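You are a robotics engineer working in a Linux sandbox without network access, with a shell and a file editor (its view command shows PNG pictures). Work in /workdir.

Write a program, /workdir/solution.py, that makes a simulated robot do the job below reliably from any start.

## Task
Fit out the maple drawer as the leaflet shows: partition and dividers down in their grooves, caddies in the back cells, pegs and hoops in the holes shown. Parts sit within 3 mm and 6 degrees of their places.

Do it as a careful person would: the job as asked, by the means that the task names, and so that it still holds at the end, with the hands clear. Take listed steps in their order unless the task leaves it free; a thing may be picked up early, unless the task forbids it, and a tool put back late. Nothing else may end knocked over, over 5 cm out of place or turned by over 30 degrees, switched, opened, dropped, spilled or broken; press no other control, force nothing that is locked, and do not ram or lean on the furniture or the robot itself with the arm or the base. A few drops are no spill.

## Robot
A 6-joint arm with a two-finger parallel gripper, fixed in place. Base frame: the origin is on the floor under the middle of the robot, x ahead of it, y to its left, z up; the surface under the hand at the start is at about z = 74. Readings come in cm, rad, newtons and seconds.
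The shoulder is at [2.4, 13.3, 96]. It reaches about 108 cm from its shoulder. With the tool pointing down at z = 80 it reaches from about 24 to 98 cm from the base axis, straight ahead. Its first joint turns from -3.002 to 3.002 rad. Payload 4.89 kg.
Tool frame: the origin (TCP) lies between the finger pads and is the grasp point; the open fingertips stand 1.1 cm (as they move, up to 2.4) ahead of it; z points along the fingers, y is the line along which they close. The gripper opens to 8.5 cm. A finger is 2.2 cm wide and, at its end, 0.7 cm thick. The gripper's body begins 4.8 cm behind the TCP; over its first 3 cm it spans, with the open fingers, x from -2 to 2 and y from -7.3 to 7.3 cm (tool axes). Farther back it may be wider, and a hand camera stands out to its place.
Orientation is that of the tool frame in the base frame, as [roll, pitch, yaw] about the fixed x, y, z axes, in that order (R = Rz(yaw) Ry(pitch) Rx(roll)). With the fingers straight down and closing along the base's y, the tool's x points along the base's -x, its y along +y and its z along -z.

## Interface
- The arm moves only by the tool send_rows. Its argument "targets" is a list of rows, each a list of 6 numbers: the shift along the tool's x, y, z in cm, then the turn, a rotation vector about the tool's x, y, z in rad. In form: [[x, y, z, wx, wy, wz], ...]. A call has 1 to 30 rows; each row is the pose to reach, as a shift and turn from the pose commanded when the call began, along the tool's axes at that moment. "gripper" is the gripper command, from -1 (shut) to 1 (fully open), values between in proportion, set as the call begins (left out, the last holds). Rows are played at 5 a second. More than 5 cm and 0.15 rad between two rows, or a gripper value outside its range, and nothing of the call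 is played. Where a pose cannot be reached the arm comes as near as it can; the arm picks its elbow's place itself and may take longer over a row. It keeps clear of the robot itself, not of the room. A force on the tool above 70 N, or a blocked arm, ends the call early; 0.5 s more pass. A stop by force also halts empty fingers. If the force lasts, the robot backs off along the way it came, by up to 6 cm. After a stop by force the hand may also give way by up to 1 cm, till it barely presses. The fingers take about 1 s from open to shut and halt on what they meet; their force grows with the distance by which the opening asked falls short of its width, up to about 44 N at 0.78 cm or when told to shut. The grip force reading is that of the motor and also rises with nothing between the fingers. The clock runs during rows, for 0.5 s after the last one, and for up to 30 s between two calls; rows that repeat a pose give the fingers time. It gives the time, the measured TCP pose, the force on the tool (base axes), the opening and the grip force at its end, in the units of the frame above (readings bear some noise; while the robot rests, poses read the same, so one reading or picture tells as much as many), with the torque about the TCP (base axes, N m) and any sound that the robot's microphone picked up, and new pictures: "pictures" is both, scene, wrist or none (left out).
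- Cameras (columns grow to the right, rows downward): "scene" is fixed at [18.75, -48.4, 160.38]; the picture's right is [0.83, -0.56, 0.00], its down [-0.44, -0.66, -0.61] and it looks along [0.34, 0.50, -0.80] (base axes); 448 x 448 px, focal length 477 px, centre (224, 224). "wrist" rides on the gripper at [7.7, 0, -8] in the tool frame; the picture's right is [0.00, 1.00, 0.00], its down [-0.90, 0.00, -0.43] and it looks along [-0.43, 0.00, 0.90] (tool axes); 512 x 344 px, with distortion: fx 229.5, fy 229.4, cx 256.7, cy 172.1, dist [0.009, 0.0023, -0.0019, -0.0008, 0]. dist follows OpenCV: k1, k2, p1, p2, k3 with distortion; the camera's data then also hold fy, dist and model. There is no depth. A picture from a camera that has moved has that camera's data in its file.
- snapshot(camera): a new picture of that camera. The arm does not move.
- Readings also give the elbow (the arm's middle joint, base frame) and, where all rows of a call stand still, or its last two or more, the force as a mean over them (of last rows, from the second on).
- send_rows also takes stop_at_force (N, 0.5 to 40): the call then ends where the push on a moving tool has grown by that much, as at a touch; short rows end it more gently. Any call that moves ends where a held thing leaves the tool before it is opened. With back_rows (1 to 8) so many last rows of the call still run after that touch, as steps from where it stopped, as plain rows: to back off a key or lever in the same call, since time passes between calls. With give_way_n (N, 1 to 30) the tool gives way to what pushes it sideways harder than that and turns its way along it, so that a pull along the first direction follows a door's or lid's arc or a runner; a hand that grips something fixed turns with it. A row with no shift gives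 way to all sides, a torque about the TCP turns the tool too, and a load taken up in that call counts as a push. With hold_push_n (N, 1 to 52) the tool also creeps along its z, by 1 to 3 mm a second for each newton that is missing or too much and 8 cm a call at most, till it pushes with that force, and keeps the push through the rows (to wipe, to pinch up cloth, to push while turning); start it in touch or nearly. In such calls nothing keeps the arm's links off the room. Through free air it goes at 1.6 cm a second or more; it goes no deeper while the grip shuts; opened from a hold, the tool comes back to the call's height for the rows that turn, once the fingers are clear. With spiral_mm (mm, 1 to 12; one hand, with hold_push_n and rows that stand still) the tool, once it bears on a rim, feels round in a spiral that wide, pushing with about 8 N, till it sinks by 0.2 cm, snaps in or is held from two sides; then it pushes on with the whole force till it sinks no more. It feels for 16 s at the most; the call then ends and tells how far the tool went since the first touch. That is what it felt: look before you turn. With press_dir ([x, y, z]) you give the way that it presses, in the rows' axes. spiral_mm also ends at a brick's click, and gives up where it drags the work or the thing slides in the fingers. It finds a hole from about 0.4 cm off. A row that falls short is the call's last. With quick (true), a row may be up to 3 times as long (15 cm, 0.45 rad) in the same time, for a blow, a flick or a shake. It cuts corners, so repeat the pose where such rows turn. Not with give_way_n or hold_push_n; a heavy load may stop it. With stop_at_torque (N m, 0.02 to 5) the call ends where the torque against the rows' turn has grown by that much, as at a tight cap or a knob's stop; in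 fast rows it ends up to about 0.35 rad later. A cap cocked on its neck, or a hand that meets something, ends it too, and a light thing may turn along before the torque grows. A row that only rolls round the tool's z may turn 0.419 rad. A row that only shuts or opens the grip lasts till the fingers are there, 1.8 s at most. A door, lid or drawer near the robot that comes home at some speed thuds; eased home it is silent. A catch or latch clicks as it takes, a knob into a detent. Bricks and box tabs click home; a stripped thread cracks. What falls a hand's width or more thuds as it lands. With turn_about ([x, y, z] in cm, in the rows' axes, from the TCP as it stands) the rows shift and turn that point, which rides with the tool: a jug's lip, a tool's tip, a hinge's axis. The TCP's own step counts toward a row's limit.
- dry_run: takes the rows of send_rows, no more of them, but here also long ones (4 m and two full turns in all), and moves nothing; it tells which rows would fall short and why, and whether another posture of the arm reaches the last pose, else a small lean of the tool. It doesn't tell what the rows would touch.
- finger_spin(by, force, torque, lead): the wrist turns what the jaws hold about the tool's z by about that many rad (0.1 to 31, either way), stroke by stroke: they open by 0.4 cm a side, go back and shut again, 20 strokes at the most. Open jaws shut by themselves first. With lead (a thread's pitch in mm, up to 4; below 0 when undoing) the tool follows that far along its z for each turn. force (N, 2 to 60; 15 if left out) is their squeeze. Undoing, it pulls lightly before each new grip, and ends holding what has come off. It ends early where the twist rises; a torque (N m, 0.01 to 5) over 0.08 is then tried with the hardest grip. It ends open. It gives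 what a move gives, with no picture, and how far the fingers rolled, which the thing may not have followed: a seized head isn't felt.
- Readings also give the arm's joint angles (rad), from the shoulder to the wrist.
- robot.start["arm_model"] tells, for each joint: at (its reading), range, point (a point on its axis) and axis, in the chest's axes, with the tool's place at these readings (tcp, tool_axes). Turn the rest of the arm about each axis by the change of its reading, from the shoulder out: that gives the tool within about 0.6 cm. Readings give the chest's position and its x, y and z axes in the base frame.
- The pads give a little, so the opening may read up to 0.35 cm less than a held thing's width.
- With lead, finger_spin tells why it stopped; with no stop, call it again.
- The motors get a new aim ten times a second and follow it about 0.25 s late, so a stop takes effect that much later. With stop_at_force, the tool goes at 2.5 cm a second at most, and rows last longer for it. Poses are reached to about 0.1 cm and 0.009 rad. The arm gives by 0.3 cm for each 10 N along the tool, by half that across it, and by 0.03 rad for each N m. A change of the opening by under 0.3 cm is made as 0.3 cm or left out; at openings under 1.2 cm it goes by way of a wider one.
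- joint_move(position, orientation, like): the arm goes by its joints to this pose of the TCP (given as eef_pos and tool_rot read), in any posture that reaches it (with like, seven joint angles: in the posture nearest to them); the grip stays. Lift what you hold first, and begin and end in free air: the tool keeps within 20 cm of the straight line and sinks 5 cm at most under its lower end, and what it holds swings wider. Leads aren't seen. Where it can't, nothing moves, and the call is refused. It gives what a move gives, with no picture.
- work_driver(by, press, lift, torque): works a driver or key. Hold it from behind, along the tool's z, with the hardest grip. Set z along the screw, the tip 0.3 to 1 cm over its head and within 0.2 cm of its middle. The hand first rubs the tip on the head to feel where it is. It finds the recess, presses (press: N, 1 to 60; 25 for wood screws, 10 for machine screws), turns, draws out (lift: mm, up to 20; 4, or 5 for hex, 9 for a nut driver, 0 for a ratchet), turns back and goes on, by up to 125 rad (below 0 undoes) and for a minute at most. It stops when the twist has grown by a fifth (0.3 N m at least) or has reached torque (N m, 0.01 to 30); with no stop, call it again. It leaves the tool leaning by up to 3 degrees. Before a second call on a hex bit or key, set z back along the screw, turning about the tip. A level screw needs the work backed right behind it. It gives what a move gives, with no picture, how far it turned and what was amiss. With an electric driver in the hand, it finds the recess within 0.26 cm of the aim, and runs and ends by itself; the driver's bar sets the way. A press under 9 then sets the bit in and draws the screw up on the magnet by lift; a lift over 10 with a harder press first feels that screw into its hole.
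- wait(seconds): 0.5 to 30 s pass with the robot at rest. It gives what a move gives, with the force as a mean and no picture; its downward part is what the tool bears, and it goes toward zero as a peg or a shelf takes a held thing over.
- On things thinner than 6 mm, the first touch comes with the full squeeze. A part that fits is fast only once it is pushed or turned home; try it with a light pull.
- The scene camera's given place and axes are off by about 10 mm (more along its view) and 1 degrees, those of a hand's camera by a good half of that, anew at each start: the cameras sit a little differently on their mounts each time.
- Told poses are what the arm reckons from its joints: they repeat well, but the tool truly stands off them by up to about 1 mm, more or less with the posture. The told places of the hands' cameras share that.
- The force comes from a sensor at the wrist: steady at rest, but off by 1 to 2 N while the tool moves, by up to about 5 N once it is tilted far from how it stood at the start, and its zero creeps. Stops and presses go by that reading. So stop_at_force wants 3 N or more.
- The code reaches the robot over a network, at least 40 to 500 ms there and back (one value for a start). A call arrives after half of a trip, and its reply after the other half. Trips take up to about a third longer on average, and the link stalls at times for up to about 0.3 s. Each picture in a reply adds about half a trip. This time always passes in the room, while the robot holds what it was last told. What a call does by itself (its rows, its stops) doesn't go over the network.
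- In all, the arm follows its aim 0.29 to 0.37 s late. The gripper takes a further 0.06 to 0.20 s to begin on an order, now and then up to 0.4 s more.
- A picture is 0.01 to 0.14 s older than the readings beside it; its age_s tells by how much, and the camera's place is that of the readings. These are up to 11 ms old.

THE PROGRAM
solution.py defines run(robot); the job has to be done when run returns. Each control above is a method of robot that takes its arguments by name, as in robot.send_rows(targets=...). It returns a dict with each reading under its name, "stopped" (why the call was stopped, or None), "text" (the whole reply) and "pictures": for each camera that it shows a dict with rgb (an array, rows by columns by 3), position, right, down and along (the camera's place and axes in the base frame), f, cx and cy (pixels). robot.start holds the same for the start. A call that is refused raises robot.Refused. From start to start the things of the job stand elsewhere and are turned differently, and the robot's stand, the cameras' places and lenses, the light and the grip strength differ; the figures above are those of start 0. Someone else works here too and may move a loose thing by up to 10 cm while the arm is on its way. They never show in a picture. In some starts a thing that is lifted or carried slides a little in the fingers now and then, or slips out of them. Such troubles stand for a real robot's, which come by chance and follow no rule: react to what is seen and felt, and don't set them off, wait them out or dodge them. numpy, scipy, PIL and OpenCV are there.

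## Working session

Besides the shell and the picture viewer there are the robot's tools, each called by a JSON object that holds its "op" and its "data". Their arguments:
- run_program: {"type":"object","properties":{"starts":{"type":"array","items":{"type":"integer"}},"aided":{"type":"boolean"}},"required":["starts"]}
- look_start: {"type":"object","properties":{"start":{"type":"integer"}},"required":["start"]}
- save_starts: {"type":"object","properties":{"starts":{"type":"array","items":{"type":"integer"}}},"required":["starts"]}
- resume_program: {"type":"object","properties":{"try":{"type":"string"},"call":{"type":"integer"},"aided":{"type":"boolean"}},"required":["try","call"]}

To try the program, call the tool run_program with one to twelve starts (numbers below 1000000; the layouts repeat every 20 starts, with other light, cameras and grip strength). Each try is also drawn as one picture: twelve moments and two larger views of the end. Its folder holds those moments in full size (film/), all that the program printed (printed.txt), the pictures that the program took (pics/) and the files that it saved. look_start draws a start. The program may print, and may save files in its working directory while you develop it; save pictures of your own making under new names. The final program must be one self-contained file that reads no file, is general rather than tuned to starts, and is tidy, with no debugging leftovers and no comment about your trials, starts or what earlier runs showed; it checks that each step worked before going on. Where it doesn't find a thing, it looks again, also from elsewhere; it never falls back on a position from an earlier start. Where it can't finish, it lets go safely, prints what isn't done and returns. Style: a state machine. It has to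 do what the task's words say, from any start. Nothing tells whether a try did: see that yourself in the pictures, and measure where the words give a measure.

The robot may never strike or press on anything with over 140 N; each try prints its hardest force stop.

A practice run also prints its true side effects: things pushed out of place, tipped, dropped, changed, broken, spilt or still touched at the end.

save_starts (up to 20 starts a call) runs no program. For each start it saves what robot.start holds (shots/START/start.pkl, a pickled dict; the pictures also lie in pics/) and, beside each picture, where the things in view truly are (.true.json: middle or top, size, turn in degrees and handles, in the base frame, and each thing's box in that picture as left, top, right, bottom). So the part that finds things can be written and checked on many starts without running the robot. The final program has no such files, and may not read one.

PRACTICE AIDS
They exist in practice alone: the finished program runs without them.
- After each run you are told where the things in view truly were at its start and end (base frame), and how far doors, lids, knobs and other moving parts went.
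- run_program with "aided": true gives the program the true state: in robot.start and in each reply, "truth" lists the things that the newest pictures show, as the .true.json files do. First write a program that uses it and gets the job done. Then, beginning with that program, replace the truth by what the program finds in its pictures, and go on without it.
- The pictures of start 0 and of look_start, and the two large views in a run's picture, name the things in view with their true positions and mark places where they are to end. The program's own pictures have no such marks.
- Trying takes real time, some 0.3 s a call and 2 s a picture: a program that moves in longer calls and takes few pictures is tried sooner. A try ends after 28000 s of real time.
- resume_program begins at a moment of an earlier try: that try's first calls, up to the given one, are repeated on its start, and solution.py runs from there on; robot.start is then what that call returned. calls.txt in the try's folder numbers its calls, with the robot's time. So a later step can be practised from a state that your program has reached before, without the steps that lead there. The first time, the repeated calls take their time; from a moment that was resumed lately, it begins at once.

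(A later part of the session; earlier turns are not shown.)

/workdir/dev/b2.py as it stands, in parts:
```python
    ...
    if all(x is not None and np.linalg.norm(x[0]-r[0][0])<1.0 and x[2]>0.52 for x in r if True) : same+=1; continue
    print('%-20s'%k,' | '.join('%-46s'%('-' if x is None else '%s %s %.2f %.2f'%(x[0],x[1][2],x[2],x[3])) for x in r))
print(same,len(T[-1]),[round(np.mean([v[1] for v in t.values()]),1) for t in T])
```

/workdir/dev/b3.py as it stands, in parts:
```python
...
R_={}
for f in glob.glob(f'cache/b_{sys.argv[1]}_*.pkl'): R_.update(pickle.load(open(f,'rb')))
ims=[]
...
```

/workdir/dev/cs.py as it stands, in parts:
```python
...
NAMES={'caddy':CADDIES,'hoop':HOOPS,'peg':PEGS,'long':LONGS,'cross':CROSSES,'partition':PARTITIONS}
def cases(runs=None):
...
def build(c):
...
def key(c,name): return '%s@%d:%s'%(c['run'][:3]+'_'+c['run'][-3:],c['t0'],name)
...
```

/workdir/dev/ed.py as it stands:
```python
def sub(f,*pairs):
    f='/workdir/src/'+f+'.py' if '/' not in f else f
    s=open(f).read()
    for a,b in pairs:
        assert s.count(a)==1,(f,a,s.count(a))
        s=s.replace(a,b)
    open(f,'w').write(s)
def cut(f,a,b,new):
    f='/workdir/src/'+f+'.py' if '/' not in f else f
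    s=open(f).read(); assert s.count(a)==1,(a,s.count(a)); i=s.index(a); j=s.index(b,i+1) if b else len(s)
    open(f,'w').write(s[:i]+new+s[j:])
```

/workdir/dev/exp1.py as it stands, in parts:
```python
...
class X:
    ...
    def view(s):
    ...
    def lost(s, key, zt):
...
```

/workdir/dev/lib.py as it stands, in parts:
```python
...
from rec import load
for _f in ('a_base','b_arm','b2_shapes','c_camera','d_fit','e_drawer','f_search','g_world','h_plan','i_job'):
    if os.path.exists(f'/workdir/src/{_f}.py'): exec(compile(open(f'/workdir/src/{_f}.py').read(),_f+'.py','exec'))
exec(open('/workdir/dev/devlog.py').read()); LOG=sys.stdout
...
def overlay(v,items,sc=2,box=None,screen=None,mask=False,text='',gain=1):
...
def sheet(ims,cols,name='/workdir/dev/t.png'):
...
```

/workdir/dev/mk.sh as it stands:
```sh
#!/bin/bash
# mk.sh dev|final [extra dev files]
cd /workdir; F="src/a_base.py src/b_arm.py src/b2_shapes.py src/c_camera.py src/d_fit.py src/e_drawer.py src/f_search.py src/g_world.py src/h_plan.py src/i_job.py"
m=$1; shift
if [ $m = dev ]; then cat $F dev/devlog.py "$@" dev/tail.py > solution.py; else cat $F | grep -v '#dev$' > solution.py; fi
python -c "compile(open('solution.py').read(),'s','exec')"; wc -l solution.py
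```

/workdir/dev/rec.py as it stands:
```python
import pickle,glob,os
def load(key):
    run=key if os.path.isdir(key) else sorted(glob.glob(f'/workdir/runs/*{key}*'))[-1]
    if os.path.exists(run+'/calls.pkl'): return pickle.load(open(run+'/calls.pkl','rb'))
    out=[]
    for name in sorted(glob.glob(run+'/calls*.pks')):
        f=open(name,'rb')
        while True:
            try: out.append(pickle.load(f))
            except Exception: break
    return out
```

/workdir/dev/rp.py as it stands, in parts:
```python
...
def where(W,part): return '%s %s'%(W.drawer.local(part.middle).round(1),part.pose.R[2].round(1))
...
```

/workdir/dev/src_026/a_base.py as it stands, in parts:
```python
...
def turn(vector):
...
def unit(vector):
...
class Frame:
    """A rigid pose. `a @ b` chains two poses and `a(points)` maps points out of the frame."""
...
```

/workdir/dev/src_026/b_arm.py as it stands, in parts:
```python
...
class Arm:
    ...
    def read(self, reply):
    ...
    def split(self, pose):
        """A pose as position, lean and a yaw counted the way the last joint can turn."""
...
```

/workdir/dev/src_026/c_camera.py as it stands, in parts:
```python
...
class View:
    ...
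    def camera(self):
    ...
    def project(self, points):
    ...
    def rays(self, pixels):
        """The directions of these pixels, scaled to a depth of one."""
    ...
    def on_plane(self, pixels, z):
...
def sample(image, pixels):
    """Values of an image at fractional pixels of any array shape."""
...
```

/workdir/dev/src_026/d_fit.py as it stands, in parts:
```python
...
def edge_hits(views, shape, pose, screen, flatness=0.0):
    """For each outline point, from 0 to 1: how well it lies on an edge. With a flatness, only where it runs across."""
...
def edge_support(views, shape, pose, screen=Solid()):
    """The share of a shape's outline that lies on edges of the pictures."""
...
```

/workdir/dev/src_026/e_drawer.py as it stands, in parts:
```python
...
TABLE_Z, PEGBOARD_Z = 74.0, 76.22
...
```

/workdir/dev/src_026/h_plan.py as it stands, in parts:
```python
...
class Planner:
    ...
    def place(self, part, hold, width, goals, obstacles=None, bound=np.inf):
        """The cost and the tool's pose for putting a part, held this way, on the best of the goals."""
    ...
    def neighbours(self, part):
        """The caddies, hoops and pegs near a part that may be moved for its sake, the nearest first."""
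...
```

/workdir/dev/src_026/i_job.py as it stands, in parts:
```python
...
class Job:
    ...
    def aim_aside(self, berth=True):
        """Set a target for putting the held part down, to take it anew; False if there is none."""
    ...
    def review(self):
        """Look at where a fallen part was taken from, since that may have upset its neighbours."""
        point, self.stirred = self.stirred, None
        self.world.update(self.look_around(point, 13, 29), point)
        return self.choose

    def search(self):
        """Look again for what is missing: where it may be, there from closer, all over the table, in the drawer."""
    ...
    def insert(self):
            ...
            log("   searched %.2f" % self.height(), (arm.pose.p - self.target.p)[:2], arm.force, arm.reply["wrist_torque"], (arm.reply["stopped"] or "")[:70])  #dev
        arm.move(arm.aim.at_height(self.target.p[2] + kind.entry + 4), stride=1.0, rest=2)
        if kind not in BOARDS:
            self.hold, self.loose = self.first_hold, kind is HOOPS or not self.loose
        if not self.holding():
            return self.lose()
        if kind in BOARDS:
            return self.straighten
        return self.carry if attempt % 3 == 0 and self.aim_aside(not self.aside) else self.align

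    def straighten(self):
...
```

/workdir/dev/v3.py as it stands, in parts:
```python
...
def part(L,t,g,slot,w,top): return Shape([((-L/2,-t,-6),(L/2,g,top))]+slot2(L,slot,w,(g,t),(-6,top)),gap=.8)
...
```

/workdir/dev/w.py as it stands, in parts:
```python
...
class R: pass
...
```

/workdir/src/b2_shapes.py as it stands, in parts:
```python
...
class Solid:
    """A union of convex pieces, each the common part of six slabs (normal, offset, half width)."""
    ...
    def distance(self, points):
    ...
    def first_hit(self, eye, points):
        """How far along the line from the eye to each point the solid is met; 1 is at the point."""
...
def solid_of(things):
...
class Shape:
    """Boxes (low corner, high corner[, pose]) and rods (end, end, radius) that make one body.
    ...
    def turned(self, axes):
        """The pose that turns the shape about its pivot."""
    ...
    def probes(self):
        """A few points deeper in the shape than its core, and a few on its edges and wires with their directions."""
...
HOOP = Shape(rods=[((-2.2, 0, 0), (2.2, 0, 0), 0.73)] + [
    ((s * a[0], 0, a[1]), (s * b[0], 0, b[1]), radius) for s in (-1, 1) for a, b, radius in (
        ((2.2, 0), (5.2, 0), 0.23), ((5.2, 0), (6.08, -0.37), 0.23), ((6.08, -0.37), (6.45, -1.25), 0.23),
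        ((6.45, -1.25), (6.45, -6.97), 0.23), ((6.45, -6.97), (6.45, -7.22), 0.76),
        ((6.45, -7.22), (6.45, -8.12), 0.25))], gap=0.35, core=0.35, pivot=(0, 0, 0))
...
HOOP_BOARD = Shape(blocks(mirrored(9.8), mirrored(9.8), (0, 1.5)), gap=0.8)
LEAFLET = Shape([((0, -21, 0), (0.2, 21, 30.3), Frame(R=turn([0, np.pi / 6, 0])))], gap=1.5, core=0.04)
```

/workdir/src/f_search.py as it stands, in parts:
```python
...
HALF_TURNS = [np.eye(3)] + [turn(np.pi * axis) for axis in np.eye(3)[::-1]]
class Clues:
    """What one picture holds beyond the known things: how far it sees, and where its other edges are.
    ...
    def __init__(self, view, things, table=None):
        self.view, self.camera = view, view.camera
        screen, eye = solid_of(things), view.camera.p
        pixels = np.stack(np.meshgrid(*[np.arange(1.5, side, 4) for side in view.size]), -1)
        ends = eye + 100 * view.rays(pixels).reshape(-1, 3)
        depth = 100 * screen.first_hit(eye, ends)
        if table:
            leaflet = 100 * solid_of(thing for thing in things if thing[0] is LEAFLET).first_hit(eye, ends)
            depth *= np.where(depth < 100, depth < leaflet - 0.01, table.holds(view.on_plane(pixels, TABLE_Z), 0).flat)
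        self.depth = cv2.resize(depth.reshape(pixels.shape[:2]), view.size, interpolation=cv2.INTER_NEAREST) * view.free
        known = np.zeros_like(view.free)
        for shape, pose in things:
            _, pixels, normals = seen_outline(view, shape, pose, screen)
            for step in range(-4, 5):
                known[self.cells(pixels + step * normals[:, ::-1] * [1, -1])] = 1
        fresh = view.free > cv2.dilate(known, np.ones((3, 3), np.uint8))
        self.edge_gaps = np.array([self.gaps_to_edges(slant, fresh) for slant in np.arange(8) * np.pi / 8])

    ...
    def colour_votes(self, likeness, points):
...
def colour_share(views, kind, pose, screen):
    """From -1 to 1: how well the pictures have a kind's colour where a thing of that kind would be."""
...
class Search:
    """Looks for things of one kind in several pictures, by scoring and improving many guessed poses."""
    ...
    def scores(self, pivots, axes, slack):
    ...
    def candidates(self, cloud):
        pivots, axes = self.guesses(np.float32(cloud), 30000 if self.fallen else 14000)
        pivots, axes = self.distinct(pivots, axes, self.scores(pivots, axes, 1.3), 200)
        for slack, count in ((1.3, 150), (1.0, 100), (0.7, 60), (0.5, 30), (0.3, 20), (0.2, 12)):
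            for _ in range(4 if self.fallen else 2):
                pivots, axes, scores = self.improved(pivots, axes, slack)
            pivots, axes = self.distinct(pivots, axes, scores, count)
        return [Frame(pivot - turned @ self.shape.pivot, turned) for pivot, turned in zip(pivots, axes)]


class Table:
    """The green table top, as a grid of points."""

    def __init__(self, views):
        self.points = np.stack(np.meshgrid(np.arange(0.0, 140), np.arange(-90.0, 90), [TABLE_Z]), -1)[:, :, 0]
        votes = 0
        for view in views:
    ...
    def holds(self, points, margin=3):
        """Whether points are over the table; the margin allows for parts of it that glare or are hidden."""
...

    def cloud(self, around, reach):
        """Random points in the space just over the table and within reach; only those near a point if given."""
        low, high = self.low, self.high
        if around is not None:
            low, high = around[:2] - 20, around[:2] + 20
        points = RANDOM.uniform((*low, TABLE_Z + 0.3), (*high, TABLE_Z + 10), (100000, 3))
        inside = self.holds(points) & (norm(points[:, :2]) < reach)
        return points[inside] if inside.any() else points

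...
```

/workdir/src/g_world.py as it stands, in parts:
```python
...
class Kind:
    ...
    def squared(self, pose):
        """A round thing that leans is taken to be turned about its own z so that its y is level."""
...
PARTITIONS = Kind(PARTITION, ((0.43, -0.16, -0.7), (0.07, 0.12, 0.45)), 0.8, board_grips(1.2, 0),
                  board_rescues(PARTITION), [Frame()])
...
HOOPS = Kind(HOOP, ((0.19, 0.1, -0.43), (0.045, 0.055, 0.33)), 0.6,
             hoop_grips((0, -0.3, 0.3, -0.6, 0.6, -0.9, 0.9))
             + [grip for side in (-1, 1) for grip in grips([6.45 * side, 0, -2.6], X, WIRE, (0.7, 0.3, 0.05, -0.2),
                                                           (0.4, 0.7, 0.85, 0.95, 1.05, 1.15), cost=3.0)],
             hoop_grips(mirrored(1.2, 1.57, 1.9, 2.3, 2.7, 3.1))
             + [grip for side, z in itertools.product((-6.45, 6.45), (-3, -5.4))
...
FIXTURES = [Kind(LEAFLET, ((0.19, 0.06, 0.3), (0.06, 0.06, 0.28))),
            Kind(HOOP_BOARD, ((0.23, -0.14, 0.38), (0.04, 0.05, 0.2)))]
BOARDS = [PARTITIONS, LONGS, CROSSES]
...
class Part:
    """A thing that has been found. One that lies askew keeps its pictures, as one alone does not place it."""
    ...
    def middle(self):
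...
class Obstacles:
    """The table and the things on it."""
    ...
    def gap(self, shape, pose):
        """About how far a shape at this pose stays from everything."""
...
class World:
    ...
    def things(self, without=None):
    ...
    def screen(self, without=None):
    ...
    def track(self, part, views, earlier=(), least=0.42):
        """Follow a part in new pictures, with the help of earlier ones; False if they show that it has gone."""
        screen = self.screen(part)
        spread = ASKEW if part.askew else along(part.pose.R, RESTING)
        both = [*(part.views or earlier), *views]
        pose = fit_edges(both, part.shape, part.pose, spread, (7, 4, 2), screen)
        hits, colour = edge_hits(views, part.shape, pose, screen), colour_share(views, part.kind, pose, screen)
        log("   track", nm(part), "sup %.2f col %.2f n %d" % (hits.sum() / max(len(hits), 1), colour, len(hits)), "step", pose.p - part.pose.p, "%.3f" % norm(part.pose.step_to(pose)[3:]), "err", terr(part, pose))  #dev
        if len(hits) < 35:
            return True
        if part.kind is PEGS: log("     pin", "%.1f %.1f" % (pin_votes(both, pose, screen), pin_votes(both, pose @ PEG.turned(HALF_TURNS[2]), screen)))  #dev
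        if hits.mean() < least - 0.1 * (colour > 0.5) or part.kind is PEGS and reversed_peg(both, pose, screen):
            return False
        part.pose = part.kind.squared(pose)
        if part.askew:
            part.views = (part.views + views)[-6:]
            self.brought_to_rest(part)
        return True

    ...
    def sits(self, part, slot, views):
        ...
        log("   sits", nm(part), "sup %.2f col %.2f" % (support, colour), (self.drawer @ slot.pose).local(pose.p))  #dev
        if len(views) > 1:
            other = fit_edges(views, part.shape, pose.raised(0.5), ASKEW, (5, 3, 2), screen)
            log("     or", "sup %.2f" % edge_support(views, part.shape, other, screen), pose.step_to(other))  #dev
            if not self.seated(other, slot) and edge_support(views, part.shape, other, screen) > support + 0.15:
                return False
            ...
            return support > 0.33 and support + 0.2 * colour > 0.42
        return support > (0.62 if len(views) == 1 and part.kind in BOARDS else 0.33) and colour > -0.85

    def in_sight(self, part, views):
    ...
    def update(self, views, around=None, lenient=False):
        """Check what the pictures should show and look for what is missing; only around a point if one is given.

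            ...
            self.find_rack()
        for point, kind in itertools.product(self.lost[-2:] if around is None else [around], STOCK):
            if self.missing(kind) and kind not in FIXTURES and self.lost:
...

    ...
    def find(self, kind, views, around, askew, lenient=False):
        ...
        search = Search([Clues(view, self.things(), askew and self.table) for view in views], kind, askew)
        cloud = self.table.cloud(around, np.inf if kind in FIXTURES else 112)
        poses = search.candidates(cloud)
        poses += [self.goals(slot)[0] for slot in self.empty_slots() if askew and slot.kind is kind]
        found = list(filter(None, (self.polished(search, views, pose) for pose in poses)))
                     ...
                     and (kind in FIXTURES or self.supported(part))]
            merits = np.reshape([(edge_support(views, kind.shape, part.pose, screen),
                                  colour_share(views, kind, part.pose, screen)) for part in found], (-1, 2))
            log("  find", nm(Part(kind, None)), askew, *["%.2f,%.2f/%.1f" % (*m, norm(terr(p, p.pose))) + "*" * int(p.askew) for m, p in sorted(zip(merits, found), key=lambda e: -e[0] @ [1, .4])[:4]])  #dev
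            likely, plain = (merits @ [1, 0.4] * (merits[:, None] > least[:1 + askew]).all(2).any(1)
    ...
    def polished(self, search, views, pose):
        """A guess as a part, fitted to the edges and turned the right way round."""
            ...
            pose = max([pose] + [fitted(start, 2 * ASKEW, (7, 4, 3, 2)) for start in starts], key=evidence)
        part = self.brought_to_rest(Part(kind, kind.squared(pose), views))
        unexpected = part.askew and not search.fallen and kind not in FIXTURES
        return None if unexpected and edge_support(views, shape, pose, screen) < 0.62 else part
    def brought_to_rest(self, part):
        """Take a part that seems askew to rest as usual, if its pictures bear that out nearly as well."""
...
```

View /workdir/dev/t.png

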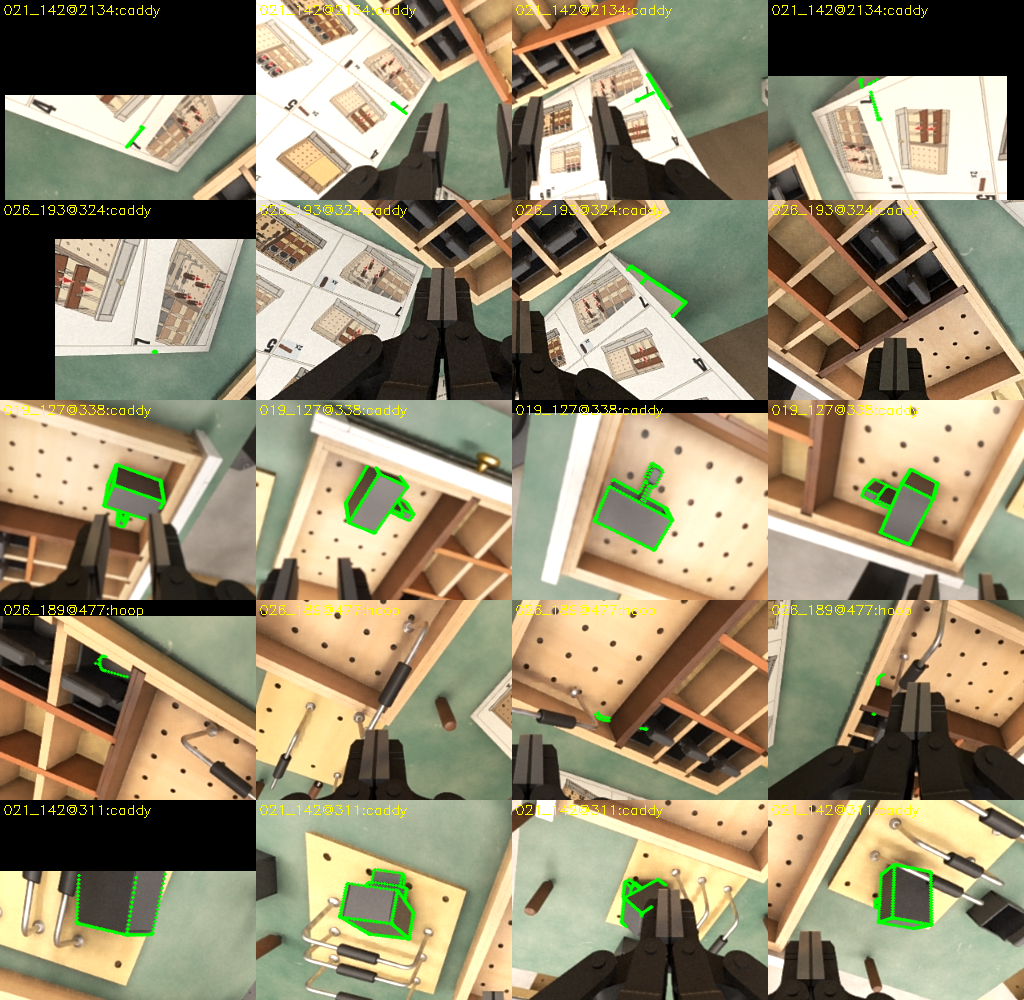

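```bash
cd /workdir/dev; export OMP_NUM_THREADS=1 OPENBLAS_NUM_THREADS=1; cat > b4.py <<'E'
from cs import *
R_={}
for f in glob.glob(f'cache/b_{sys.argv[1]}_*.pkl'): R_.update(pickle.load(open(f,'rb')))
rows=[]
for c in cases():
    for name in c['kinds']:
        k=key(c,name)
        if k in R_ and R_[k][0]:
            W,V=build(c); p,R,s,col=R_[k][0][0]; sh=NAMES[name].shape; po=Frame(p,R)
            n=len(edge_hits(V,sh,po,W.screen())); m=len(edge_hits(V,sh,po,Solid()))
            rows.append((name,n,m,k,s,col,po(sh.middle)))
for name in('caddy','hoop','peg'):
    for r in sorted([r for r in rows if r[0]==name],key=lambda r:r[1])[:9]: print(r[3],r[1],r[2],'%.2f %.2f'%r[4:6],r[6])
    print(name,'median',np.median([r[1] for r in rows if r[0]==name]))
E
python b4.py m1 &
cat > b5.py <<'E'
from cs import *
k=sys.argv[1]; name=k.split(':')[1]; kind=NAMES[name]; sh=kind.shape
c=next(c for c in cases([k[:3]+'_start'+k[4:7]]) if key(c,name)==k); W,V=build(c)
print(c['point'],[(nm(p),p.middle.round().tolist(),bool(p.slot)) for p in W.parts if p.kind is kind])
for rep in range(int(sys.argv[2])):
    s=Search([Clues(v,W.things(),W.table) for v in V],kind,True); cand=s.candidates(W.table.cloud(c['point'],112))
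    ps=[W.polished(s,V,p) for p in cand]
    for p,q in list(zip(cand,ps))[:7]: print(p(sh.middle),p.R[2],'%.2f'%edge_support(V,sh,p,W.screen()), '%.2f'%s.scores(p(sh.pivot)[None],p.R[None],0.2)[0], q and '%s %s %.2f %.2f gap %.2f in %.2f'%(q.middle,q.pose.R[2],edge_support(V,sh,q.pose,W.screen()),colour_share(V,kind,q.pose,W.screen()),Obstacles(W.things()).gap(sh,q.pose),np.mean(W.screen().distance(q.pose(sh.probes[0]))<0)))
    print()
sheet([overlay(v,[(sh,p) for p in cand[:2]],sc=1,gain=1.3) for v in V],2)
E
python b5.py 026_189@477:hoop 2; wait
```

```text
[72.27 -5.58 77.64] [('hoop', [66.0, -24.0, 79.0], False), ('hoop', [76.0, -24.0, 79.0], False)]
[71.46 -7.34 80.81] [-0.96 -0.16 -0.24] 0.23 0.72 None
[72.   12.72 80.07] [ 0.2  -0.23 -0.95] 0.17 0.69 None
[72.12 12.46 79.77] [-0.1  -0.18 -0.98] 0.09 0.68 None
[94.72 -7.59 78.62] [-0.26 -0.15 -0.95] 0.13 0.65 None
[72.12 12.27 80.63] [-0.12  0.26 -0.96] 0.09 0.56 None
[69.49 11.95 78.56] [ 0.64 -0.74 -0.22] 0.22 0.55 None
[70.62 12.08 79.93] [ 0.31 -0.61 -0.73] 0.14 0.48 None

[71.74 -7.38 80.65] [-0.98 -0.09 -0.16] 0.23 0.70 None
[70.25 12.51 78.8 ] [ 0.39 -0.57 -0.72] 0.13 0.61 None
[69.65 11.97 78.34] [ 0.63 -0.75 -0.19] 0.19 0.60 None
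[72.18 12.57 80.86] [ 0.2  -0.23 -0.95] 0.17 0.59 None
[73.46 14.91 80.03] [ 0.57  0.25 -0.78] 0.13 0.57 None
[70.77 -7.49 81.16] [-0.92 -0.19 -0.36] 0.21 0.56 None
[69.97 11.92 79.58] [-0.47  0.76 -0.45] 0.15 0.55 None

026_193@324:caddy 214 988 0.82 0.62 [95.01 21.26 77.7 ]
021_142@2134:caddy 250 1137 0.76 0.61 [89.11 29.8  79.74]
021_142@3375:caddy 424 1506 0.64 0.64 [89.03 30.83 78.87]
026_188@3407:caddy 559 778 0.63 0.23 [59.51 -2.88 80.51]
026_188@3138:caddy 635 885 0.60 0.36 [59.52 -2.89 80.54]
026_188@2056:caddy 656 837 0.63 0.49 [60.19 -3.04 80.48]
026_188@3602:caddy 767 959 0.63 0.20 [59.54 -2.89 80.53]
021_144@294:caddy 908 908 0.79 0.71 [ 80.91 -48.79  77.56]
021_142@311:caddy 964 964 0.68 0.38 [ 62.25 -23.38  78.45]
caddy median 1249.0
026_189@477:hoop 80 796 0.44 0.97 [69.84 11.1  75.47]
021_148@532:hoop 492 889 0.64 0.96 [74.08 -2.19 77.96]
021_146@849:hoop 568 874 0.65 0.85 [72.23 -0.36 78.43]
023_168@1119:hoop 595 884 0.62 0.98 [59.73 14.94 78.09]
023_163@980:hoop 603 683 0.58 0.85 [66.19 -0.6  79.8 ]
020_137@1143:hoop 742 742 0.54 0.58 [ 62.01 -24.28  76.33]
021_143@496:hoop 756 967 0.62 0.74 [58.   -0.33 76.65]
021_148@579:hoop 782 952 0.60 0.97 [77.11 -2.34 78.47]
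021_146@1182:hoop 784 784 0.63 0.92 [75.6  -2.07 79.14]
hoop median 959.0
023_168@1802:peg 231 351 0.47 0.73 [68.17 16.98 77.74]
023_164@1022:peg 270 352 0.50 0.79 [72.06  2.93 77.2 ]
020_139@956:peg 277 337 0.59 0.81 [40.98 -3.39 77.2 ]
026_190@1119:peg 280 315 0.71 0.88 [48.59 -3.67 77.17]
021_147@1469:peg 306 368 0.47 0.91 [73.2  -7.92 79.27]
026_192@1195:peg 306 358 0.67 0.82 [54.49 15.84 77.2 ]
020_136@808:peg 314 343 0.61 0.80 [74.81 -2.42 74.97]
020_140@776:peg 314 352 0.68 0.81 [43.88  5.01 77.17]
021_142@1201:peg 316 376 0.75 0.56 [60.44  8.52 78.77]
peg median 339.5
```

View /workdir/dev/t.png

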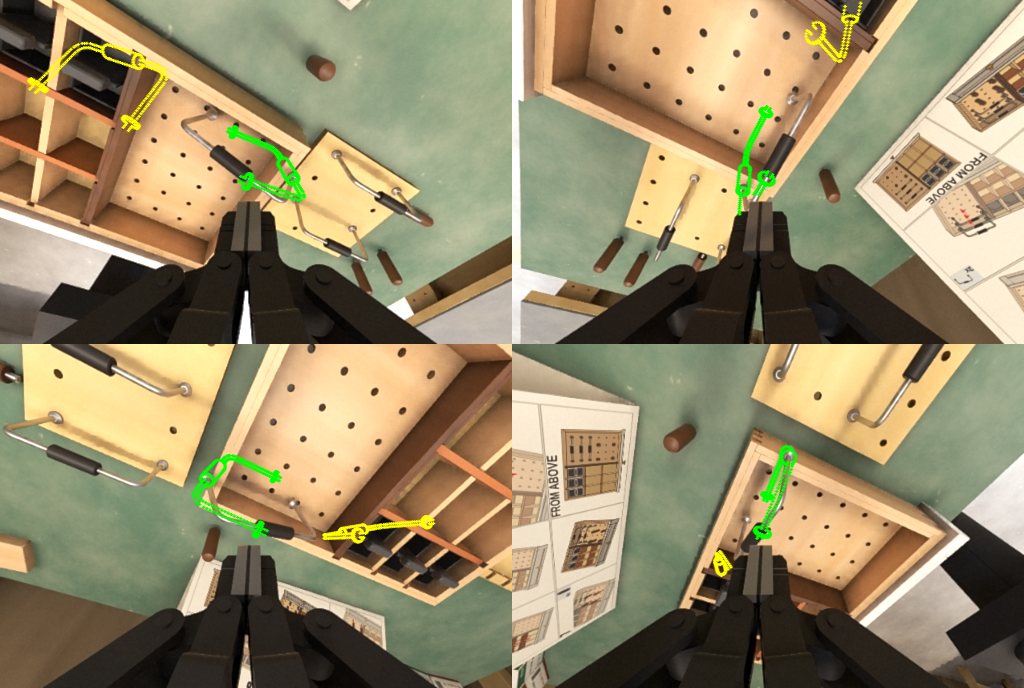

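```bash
cd /workdir/dev; export OMP_NUM_THREADS=1 OPENBLAS_NUM_THREADS=1; cat > b6.py <<'E'
from cs import *
k='026_189@477:hoop'; name='hoop'; kind=HOOPS; sh=HOOP
c=next(c for c in cases([k[:3]+'_start'+k[4:7]]) if key(c,name)==k); W,V=build(c)
px=[(228,161),(781-512,158),(273,531-344),(752-512,540-344)]
A=[];b=[]
for v,p in zip(V[:3],px):
    d=unit(v.rays(np.array(p,float))); a=np.eye(3)-np.outer(d,d); A.append(a); b.append(a@v.camera.p)
P=np.linalg.solve(sum(A),sum(b)); print(P,[v.project(P) for v in V])
s=Search([Clues(v,W.things(),W.table) for v in V],kind,True)
for v,cl,n in zip(V,s.clues,s.news): print(sample(v.colours,v.project(P)[None])-v.lens.green, cl.colour_votes(n,np.float32(P[None])))
sheet([np.uint8(np.dstack([(np.float32(n)+1)*127*(cl.depth>0)]*3)) for n,cl in zip(s.news,s.clues)],2)
E
python b6.py
```

```text
[72.59 -2.9  86.26] [array([230.65, 161.46]), array([268.4 , 156.41]), array([274.23, 188.19]), array([238.83, 194.34])]
[[ 0.22  0.12 -0.87]] [0.35]
[[ 0.18  0.13 -0.54]] [0.5]
[[ 0.2   0.14 -0.75]] [0.48]
[[ 0.21  0.09 -0.92]] [0.4]
```

View /workdir/dev/t.png

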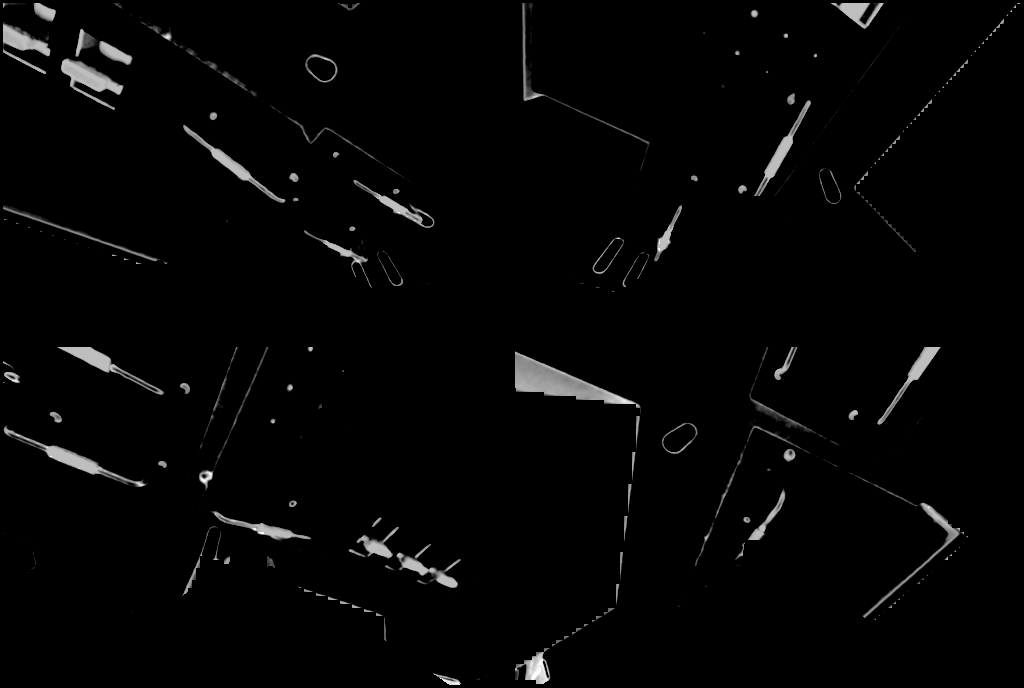

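```bash
cd /workdir/dev; export OMP_NUM_THREADS=1 OPENBLAS_NUM_THREADS=1
(python mkcases.py 018_start120 018_start121 018_start122 018_start123 019_start125 022_start150 022_start154 022_start156 023_start167 024_start170 024_start171 024_start172 024_start173 024_start174 024_start175 > mk2.txt 2>&1 &)
cat > st8.py <<'E'
import re,glob,numpy as np,collections
np.set_printoptions(precision=2,suppress=True,linewidth=200)
S=collections.defaultdict(list)
for f in glob.glob('/workdir/runs/019_*/log.txt')+glob.glob('/workdir/runs/022_*/log.txt')+glob.glob('/workdir/runs/025_*/log.txt')+glob.glob('/workdir/runs/015_*/log.txt'):
    st=''
    for line in open(f):
        m=re.match(r' *(\d+\.\d) (\w+)',line)
        if m: st=m[2]; t=m[1]
        m=re.match(r' *(sits|track) (\w+) sup (\S+) col (\S+)( n (\d+))?',line)
        if m and (not m[6] or int(m[6])>=35): S[m[1],m[2],st].append((float(m[3]),float(m[4]),f[14:26]+'@'+t))
for k in sorted(S):
    v=S[k]
    if k[0]=='sits' and k[2]=='inspect':
        a=np.array([x[:2] for x in v]); print(k,len(v),np.percentile(a[:,0],[0,2,10,50]),np.percentile(a[:,1],[0,2,10,50]))
    if k[0]=='track':
        least=0.3 if k[2]=='grasp' else 0.42
        ch=[x for x in v if (x[0]<least-0.1*(x[1]>0.5))!=(x[0]+0.1*x[1]<least)]
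        if ch: print(k,len(v),ch[:6])
E
python st8.py
```

```text
('sits', 'caddy', 'inspect') 120 [0.37 0.42 0.44 0.49] [-0.28 -0.08  0.12  0.35]
('sits', 'cross', 'inspect') 80 [0.74 0.75 0.78 0.82] [-0.21 -0.15 -0.04  0.4 ]
('sits', 'hoop', 'inspect') 120 [0.34 0.51 0.56 0.63] [-0.71  0.57  0.83  0.94]
('sits', 'long', 'inspect') 80 [0.79 0.79 0.8  0.85] [0.2  0.46 0.54 0.75]
('sits', 'partition', 'inspect') 40 [0.65 0.66 0.68 0.71] [0.26 0.35 0.55 0.76]
('sits', 'peg', 'inspect') 160 [0.65 0.67 0.7  0.79] [-0.08  0.14  0.34  0.62]
```

```bash
cd /workdir/dev; python - <<'E'
exec(open('ed.py').read())
sub('f_search',
('''    def cloud(self, around, reach):
        """Random points in the space just over the table and within reach; only those near a point if given."""''',
'''    def cloud(self, around, reach, height):
        """Random points up to a height over the table and within reach; only those near a point if it is given."""'''),
('''(*high, TABLE_Z + 10), (100000, 3))''','''(*high, TABLE_Z + height), (10000 * height, 3))'''))
sub('g_world',
('''        cloud = self.table.cloud(around, np.inf if kind in FIXTURES else 112)
        poses = search.candidates(cloud)
''','''        poses = search.candidates(self.table.cloud(around, np.inf if kind in FIXTURES else 112, 16 if askew else 10))
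'''),
('''            merits = np.reshape([(edge_support(views, kind.shape, part.pose, screen),
                                  colour_share(views, kind, part.pose, screen)) for part in found], (-1, 2))
''','''            merits = np.reshape([search.merits(part.pose, screen) for part in found], (-1, 2))
'''),
('''        if hits.mean() < least - 0.1 * (colour > 0.5) or''','''        if hits.mean() + 0.1 * colour < least or'''),
('''        return support > (0.62 if len(views) == 1 and part.kind in BOARDS else 0.33) and colour > -0.85
''','''        if len(views) > 1:
            return support > 0.33 and colour > -0.5
        return support > (0.62 if part.kind in BOARDS else 0.33) and colour > -0.85
'''))
sub('f_search',('''        return [Frame(pivot - turned @ self.shape.pivot, turned) for pivot, turned in zip(pivots, axes)]
''','''        return [Frame(pivot - turned @ self.shape.pivot, turned) for pivot, turned in zip(pivots, axes)]

    def merits(self, pose, screen):
        """The edge support and the colour share of a pose. A fallen thing gets less if it would be mostly hidden."""
        views = [clue.view for clue in self.clues]
        hits, whole = (edge_hits(views, self.shape, pose, cover) for cover in (screen, Solid()))
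        return (hits.sum() / max(len(hits), 0.55 * len(whole) * self.fallen, 25),
                colour_share(views, self.kind, pose, screen))
'''))
E
sed -i 's/W.table.cloud(c\[.point.\],112)/W.table.cloud(c["point"],112,16)/' b5.py
export OMP_NUM_THREADS=1 OPENBLAS_NUM_THREADS=1; sleep 200; cat mk2.txt
```

```text
018_start120 FAILED IndexError('list index out of range')
018_start121 4 8
018_start122 4 7
018_start123 FAILED IndexError('list index out of range')
019_start125 2 4
022_start150 1 26
022_start154 1 27
022_start156 2 27
023_start167 1 29
024_start170 1 27
024_start171 2 34
```

```bash
cd /workdir/dev; export OMP_NUM_THREADS=1 OPENBLAS_NUM_THREADS=1; while pgrep -f mkcases >/dev/null; do sleep 5; done; cat mk2.txt | tr '\n' ';'; time (python b1.py m2 0 2 hoop,caddy,peg & python b1.py m2 1 2 hoop,caddy,peg; wait); python b2.py old m1 m2 | sed 's/  */ /g'
```

```text
018_start120 FAILED IndexError('list index out of range');018_start121 4 8;018_start122 4 7;018_start123 FAILED IndexError('list index out of range');019_start125 2 4;022_start150 1 26;022_start154 1 27;022_start156 2 27;023_start167 1 29;024_start170 1 27;024_start171 2 34;024_start172 6 35;024_start173 1 27;024_start174 6 37;024_start175 2 32;
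Still running in the background as job /tmp/bash_jobs.1000/ff1d6a5d7146 (pid 10493).
```

```bash
tail -n +2 /tmp/bash_jobs.1000/ff1d6a5d7146/stdout
```

```text
019_127@338:caddy - | [55.7 4.2 78.9] [-1. 0. 0.] 0.72 0.29 | [55.7 4.2 78.9] [-1. 0. 0.] 0.72 0.29 
019_127@357:caddy - | [55.7 4.2 78.9] [-1. 0. -0.] 0.67 0.44 | [55.7 4.2 78.9] [-1. 0. -0.] 0.67 0.44 
019_127@431:caddy - | [55.7 4.3 78.9] [ 1. -0. 0.] 0.72 0.28 | [55.7 4.3 78.9] [-1. -0. 0.] 0.72 0.27 
019_127@474:caddy - | [55.7 4.3 78.8] [-1. 0. -0.] 0.68 0.44 | [55.7 4.3 78.9] [-1. 0. 0.] 0.69 0.44 
019_127@551:caddy - | [55.7 4.3 78.9] [-1. 0. 0.] 0.70 0.30 | [55.7 4.3 78.9] [ 1. -0. 0.] 0.70 0.30 
019_127@591:caddy - | [55.7 4.2 78.9] [ 1. -0. 0.] 0.68 0.35 | [55.7 4.3 78.9] [-1. 0. 0.] 0.68 0.45 
019_127@666:caddy - | [55.7 4.3 78.9] [ 1. -0. 0.] 0.69 0.28 | [55.7 4.3 79. ] [ 1. -0. 0.] 0.71 0.29 
020_136@1579:caddy - | [62.5 -5.7 78.9] [-1. -0. 0.] 0.64 -0.06 | [62.5 -5.7 78.9] [-1. 0. 0.] 0.64 -0.06 
020_137@1003:hoop [ 58.3 -24.3 76.4] [ 0. 1. -0.] 0.58 0.85 | - | [ 58.3 -24.3 76.2] [-0. -1. 0.2] 0.55 0.64
020_137@1143:hoop - | [ 58.3 -24.4 76.3] [ 0. 1. -0.] 0.54 0.58 | [ 58.3 -24.3 76.2] [-0. 1. 0.] 0.56 0.50 
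020_137@340:caddy - | [48.2 2.5 78.9] [ 1. 0. -0.] 0.74 0.22 | [48.1 2.4 78.9] [-1. 0. -0.] 0.74 0.25 
020_137@443:caddy - | [48.1 2.5 78.9] [ 1. 0. -0.] 0.73 0.19 | [48.1 2.4 78.9] [ 1. 0. -0.] 0.74 0.17 
020_137@535:caddy - | [52.4 -0.9 78.8] [-1. -0. -0.] 0.77 0.25 | [52.4 -0.9 78.8] [-1. 0. -0.] 0.77 0.25 
020_137@876:hoop [61.5 -0.9 83.9] [-0.1 -0.1 1. ] 0.61 0.81 | [57.4 0.3 83.9] [ 0.1 -0.1 1. ] 0.67 0.72 | [57.4 0.3 83.9] [-0.1 0.1 1. ] 0.67 0.77 
020_139@828:peg [ 34.2 -27.8 74.5] [ 0. 0. -1.] 0.85 0.84 | [48.5 -5.9 83.8] [-0. -0. 1.] 0.80 0.88 | [48.5 -5.8 83.8] [0. 0. 1.] 0.80 0.89 
021_142@2134:caddy - | [89.2 26.1 79.9] [0.2 1. 0. ] 0.76 0.61 | - 
021_142@2800:peg [84.4 13.7 79.8] [-0.9 0. 0.3] 0.55 0.79 | - | - 
021_142@2821:peg [84.5 28.3 80.3] [-1. -0. 0.2] 0.97 0.00 | - | - 
021_142@2909:peg [61.1 10.6 82.6] [-0.1 0.1 1. ] 0.73 0.45 | - | - 
021_142@2959:peg [87.1 11.1 77. ] [-1. -0. -0.2] 0.78 0.00 | - | - 
021_142@311:caddy - | [ 59.5 -24. 76. ] [ 0. 0.7 -0.7] 0.68 0.38 | [ 59.5 -24. 76. ] [ 0. 0.7 -0.7] 0.68 0.38
021_142@311:hoop - | - | [ 68. -24.1 82.7] [0. 0.3 1. ] 0.65 0.94 
021_142@3375:caddy - | [89.4 27.2 79.5] [-0.3 0.9 0.2] 0.64 0.64 | [91.2 31.5 75.2] [ 0.2 -0.7 -0.6] 0.69 0.70 
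021_144@294:hoop [ 88.1 -28.9 82.6] [ 0. -0.3 1. ] 0.63 0.93 | [ 88.1 -28.9 82.6] [-0. 0.3 1. ] 0.63 0.94 | [ 78.9 -28.9 82.6] [ 0. -0.3 1. ] 0.70 0.90
021_146@1494:hoop [71.3 -1. 77. ] [-0. 1. -0.] 0.57 0.87 | [66.6 -0.7 84.5] [0. 0. 1.] 0.57 0.88 | [71.3 -1. 77. ] [-0. 1. -0.] 0.57 0.87 
021_146@1817:hoop [85.4 2.8 74.4] [-0.1 -0.5 -0.8] 0.61 0.00 | - | - 
021_146@2026:hoop [57.9 -0.7 77. ] [-0. -1. -0.] 0.58 0.79 | [71.2 -1. 77. ] [-0. 1. -0.] 0.58 0.90 | [57.9 -0.7 77.1] [-0. 1. -0.] 0.58 0.83 
021_146@2086:hoop [71.3 -1. 77. ] [-0. 1. -0.] 0.59 0.86 | [57.9 -0.7 77. ] [ 0. 1. -0.] 0.59 0.86 | [71.3 -1. 77. ] [-0. 1. -0.] 0.59 0.86 
021_146@2215:hoop [57.9 -0.8 76.8] [ 0.1 -1. 0. ] 0.58 0.73 | [57.9 -0.8 77. ] [ 0. 1. -0.] 0.57 0.86 | [71.2 -1. 77.1] [-0. 1. -0.] 0.56 0.87 
021_146@772:hoop [70. 1. 84.6] [0.1 0.2 1. ] 0.53 0.95 | [70. 1.1 84.6] [-0.2 -0.1 1. ] 0.52 0.97 | [70. 1.1 84.6] [0.1 0.2 1. ] 0.52 0.93 
021_147@1469:peg - | [75.6 -8.1 82.3] [-0.6 0. 0.8] 0.47 0.91 | [75.6 -8.1 82.3] [-0.6 -0. 0.8] 0.47 0.91 
021_147@1492:peg [75.6 -8.1 82.3] [-0.6 0. 0.8] 0.51 0.96 | - | - 
021_148@1098:peg [ 71.3 -16.3 75. ] [-1. 0. 0.] 0.47 0.57 | - | [ 71.2 -16.3 75. ] [-1. 0. -0.] 0.56 0.72 
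021_148@276:caddy - | [62.1 -7. 84.4] [0.8 0. 0.6] 0.61 0.48 | [62.1 -7. 84.4] [0.8 0. 0.6] 0.62 0.48 
023_163@2192:hoop [67.4 -0.6 83.5] [-0. 0.1 1. ] 0.55 0.94 | [65.1 -8. 82.9] [-0.3 0.5 0.8] 0.64 0.89 | [65.1 -8. 82.9] [-0.3 0.5 0.8] 0.64 0.89 
023_163@2669:peg [82.1 17.9 75.5] [-1. 0. 0.1] 0.96 0.00 | - | - 
023_163@2792:peg [83.6 18.2 79.3] [-1. 0. -0.3] 0.53 1.00 | - | - 
023_163@2869:peg [83.6 18.4 80.4] [-0.9 0. 0.3] 0.49 0.85 | - | - 
023_163@2934:peg [83.6 19.7 79.3] [-1. -0. -0.1] 0.50 0.84 | - | - 
023_164@1022:peg - | [75.9 3.3 77. ] [-1. -0. -0.1] 0.50 0.79 | [75.9 3. 76.4] [-1. -0. -0.1] 0.45 0.77 
023_164@1043:peg - | [75.9 3.3 77.2] [-1. -0. 0.] 0.51 0.68 | [75.9 3.3 77.2] [-1. -0. -0.] 0.51 0.68 
023_168@1802:peg [64.3 17.1 77.2] [-1. -0. -0.] 0.74 0.83 | [64.4 16.5 78.6] [-1. -0. 0.2] 0.47 0.73 | [64.3 17.1 77.2] [-1. -0. -0.] 0.73 0.82 
026_188@2056:caddy - | [60. -6.6 81.5] [-0. 1. 0.3] 0.63 0.49 | [60. -6.6 81.6] [-0. 1. 0.3] 0.63 0.49 
026_188@3138:caddy - | [59.4 -6.3 81.9] [ 0. -0.9 0.4] 0.60 0.36 | [60. 4.1 78. ] [ 0. -0.9 -0.3] 0.66 0.50 
026_188@3407:caddy [ 46.5 -21.9 80.8] [ 0.1 -0.9 0.5] 0.38 0.59 | [59.3 -6.3 81.9] [-0. -0.9 0.4] 0.63 0.23 | [60.2 4. 78. ] [ 0. -0.9 -0.3] 0.64 0.40 
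026_188@3602:caddy - | [59.3 -6.4 81.9] [-0. 0.9 0.4] 0.63 0.20 | [60. 4. 78.1] [ 0. -0.9 -0.3] 0.60 0.62 
026_189@477:hoop - | [73.3 12.2 76.3] [ 0. -1. 0.2] 0.44 0.97 | [72.4 -3. 86.2] [0.3 0. 0.9] 0.62 0.86 
026_189@830:hoop [90.6 7.1 74.4] [-0. 0.9 -0.4] 0.64 0.37 | - | - 
026_192@1122:peg [49.9 19.2 77.1] [-1. -0. -0.] 0.65 0.80 | - | [49.9 19.3 77.1] [-1. 0. -0.] 0.64 0.80 
026_193@324:caddy - | [95.9 17.7 78.5] [ 1. -0.2 0.2] 0.82 0.62 | [97.5 20.9 78.6] [ 0.9 0.4 -0.3] 0.56 -0.03 
026_193@877:hoop [92. 5.1 77.6] [-0.2 -1. 0.1] 0.53 0.75 | - | - 
133 199 [np.float64(3.8), np.float64(4.2), np.float64(4.6)]
```

```bash
cd /workdir/dev; export OMP_NUM_THREADS=1 OPENBLAS_NUM_THREADS=1; python b3.py m2 021_142@3375:caddy 026_193@324:caddy 026_188@3407:caddy 023_164@1022:peg 021_147@1469:peg
```

```text
(no output)
```

View /workdir/dev/t.png

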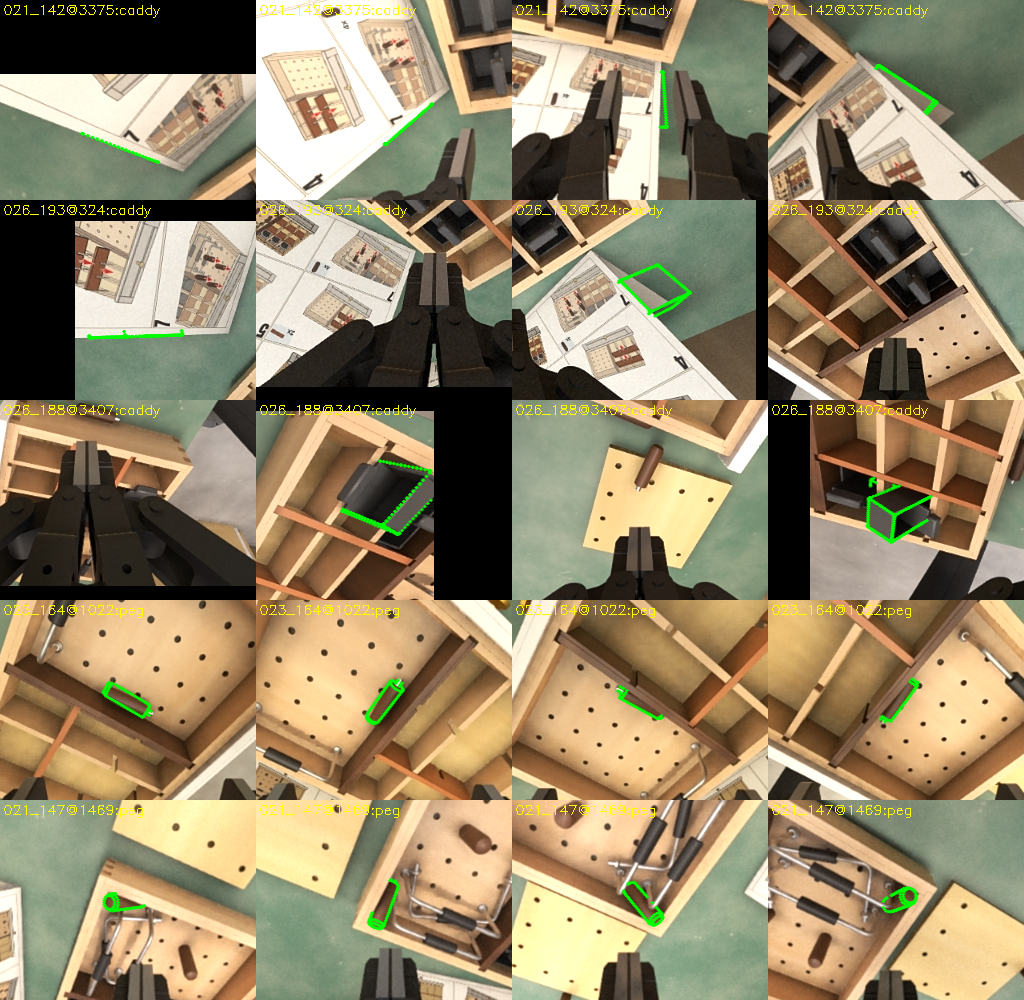

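```bash
cd /workdir/dev; export OMP_NUM_THREADS=1 OPENBLAS_NUM_THREADS=1; python - <<'E'
exec(open('ed.py').read())
sub('b2_shapes',('''LEAFLET = Shape([((0, -21, 0), (0.2, 21, 30.3), Frame(R=turn([0, np.pi / 6, 0])))], gap=1.5, core=0.04)
''','''LEANING = Frame(R=turn([0, np.pi / 6, 0]))
LEAFLET = Shape([((0, -21, 0), (0.2, 21, 30.3), LEANING)], gap=1.5, core=0.04)
LEAFLET_AND_FOOT = Shape([((-0.4, -22, -1), (0.6, 22, 31), LEANING), ((0, -22, 0), (15, 22, 0.6))], gap=9.0)
'''))
sub('f_search',('''            leaflet = 100 * solid_of(thing for thing in things if thing[0] is LEAFLET).first_hit(eye, ends)
            depth *= np.where(depth < 100, depth < leaflet - 0.01, table.holds(view.on_plane(pixels, TABLE_Z), 0).flat)
''','''            leaflet = solid_of((LEAFLET_AND_FOOT, pose) for shape, pose in things if shape is LEAFLET)
            on_table = table.holds(view.on_plane(pixels, TABLE_Z), 0).ravel()
            depth *= (depth <= 100 * leaflet.first_hit(eye, ends)) & (on_table | (depth < 100))
'''))
sub('/workdir/dev/lib.py',("""if os.path.exists(f'/workdir/src/{_f}.py'): exec(compile(open(f'/workdir/src/{_f}.py').read()""","""if 1: exec(compile(open(os.environ.get('SRC','/workdir/src')+f'/{_f}.py').read()"""))
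E
echo "021_142@2134:caddy 021_142@3375:caddy 026_193@324:caddy" > k1.txt
time (SRC=/workdir/dev/src_026 python b1.py oldb 0 1 long,cross,partition & (python b1.py m3b 0 1 long,cross,partition; python b1.py m3 0 1 caddy k1.txt); wait); python b2.py oldb m3b | sed 's/  */ /g'; python b2.py m2 m3
```

```text
018_121@206:long [53.4 31.8 86.8] [ 0. -0.5 0.9] 0.50 0.87 | [53.4 31.8 86.8] [ 0. -0.5 0.9] 0.50 0.86 
018_122@207:long - | [62.6 30.3 74.3] [-0. 0.8 -0.6] 0.77 0.96 
021_142@2134:cross [67.4 26. 85.1] [-0.4 0. 0.9] 0.73 0.84 | [61.5 44.4 80.4] [-0. 0. 1.] 0.70 0.91 
024_171@177:long [62.8 29.8 77. ] [ 0. 0.3 -0.9] 0.44 0.74 | - 
024_172@393:partition [61.8 42.1 79.8] [-0. -0. 1.] 0.79 0.63 | [61.8 42.1 73.8] [ 0. -0. -1.] 0.79 0.71 
024_174@416:long [75.2 16.7 77.2] [ 0.1 -0.5 -0.9] 0.46 0.73 | [50.6 20.4 82.1] [-0. -0.4 -0.9] 0.43 0.70 
36 45 [np.float64(5.0), np.float64(5.0)]
021_142@3375:caddy   [91.2 31.5 75.2] [ 0.2 -0.7 -0.6] 0.69 0.70    | -                                             
026_193@324:caddy    [97.5 20.9 78.6] [ 0.9  0.4 -0.3] 0.56 -0.03   | -                                             
0 3 [np.float64(4.6), np.float64(4.0)]
real	3m58.552s
user	7m32.591s
sys	0m4.409s
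```

```bash
cd /workdir/dev; export OMP_NUM_THREADS=1 OPENBLAS_NUM_THREADS=1; python - <<'E'
exec(open('ed.py').read())
sub('g_world',('''self.lost[-2:] if around is None''','''self.lost[-4:] if around is None'''),
('''        part = self.brought_to_rest(Part(kind, kind.squared(pose), views))
''','''        if kind is PARTITIONS and pose.R[2, 2] < 0:
            pose = pose @ shape.turned(HALF_TURNS[2])
        part = self.brought_to_rest(Part(kind, kind.squared(pose), views))
'''))
sub('i_job',('''        return self.carry if attempt % 3 == 0 and self.aim_aside(not self.aside) else self.align
''','''        if attempt % 3 == 0:
            self.stirred = self.target.p
        return self.carry if attempt % 3 == 0 and self.aim_aside(not self.aside) else self.align
'''),
('''        """Look at where a fallen part was taken from, since that may have upset its neighbours."""''',
'''        """Look at where a fallen part was taken from, or one would not go in, for things that are out of place."""'''))
E
cd ..; awk 'length>120 && !/#dev$/' src/*.py; dev/mk.sh dev; cp -r src dev/src_028; cd dev; echo "024_172@393:partition" > k1.txt; python b1.py m4 0 1 partition k1.txt; python - <<'E'
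import pickle; print(pickle.load(open('/workdir/dev/cache/b_m4_0.pkl','rb')))
E
```

```text
2245 solution.py
{'024_172@393:partition': ([(array([61.81487756, 42.13258464, 79.80833   ]), array([[ 9.99964824e-01, -8.38184554e-03,  3.08693723e-04],
       [ 8.38083261e-03,  9.99959925e-01,  3.14816357e-03],
       [-3.35068773e-04, -3.14546572e-03,  9.99994997e-01]]), np.float64(0.7900252831200077), 0.6271063089370728)], 4.952182054519653)}
```

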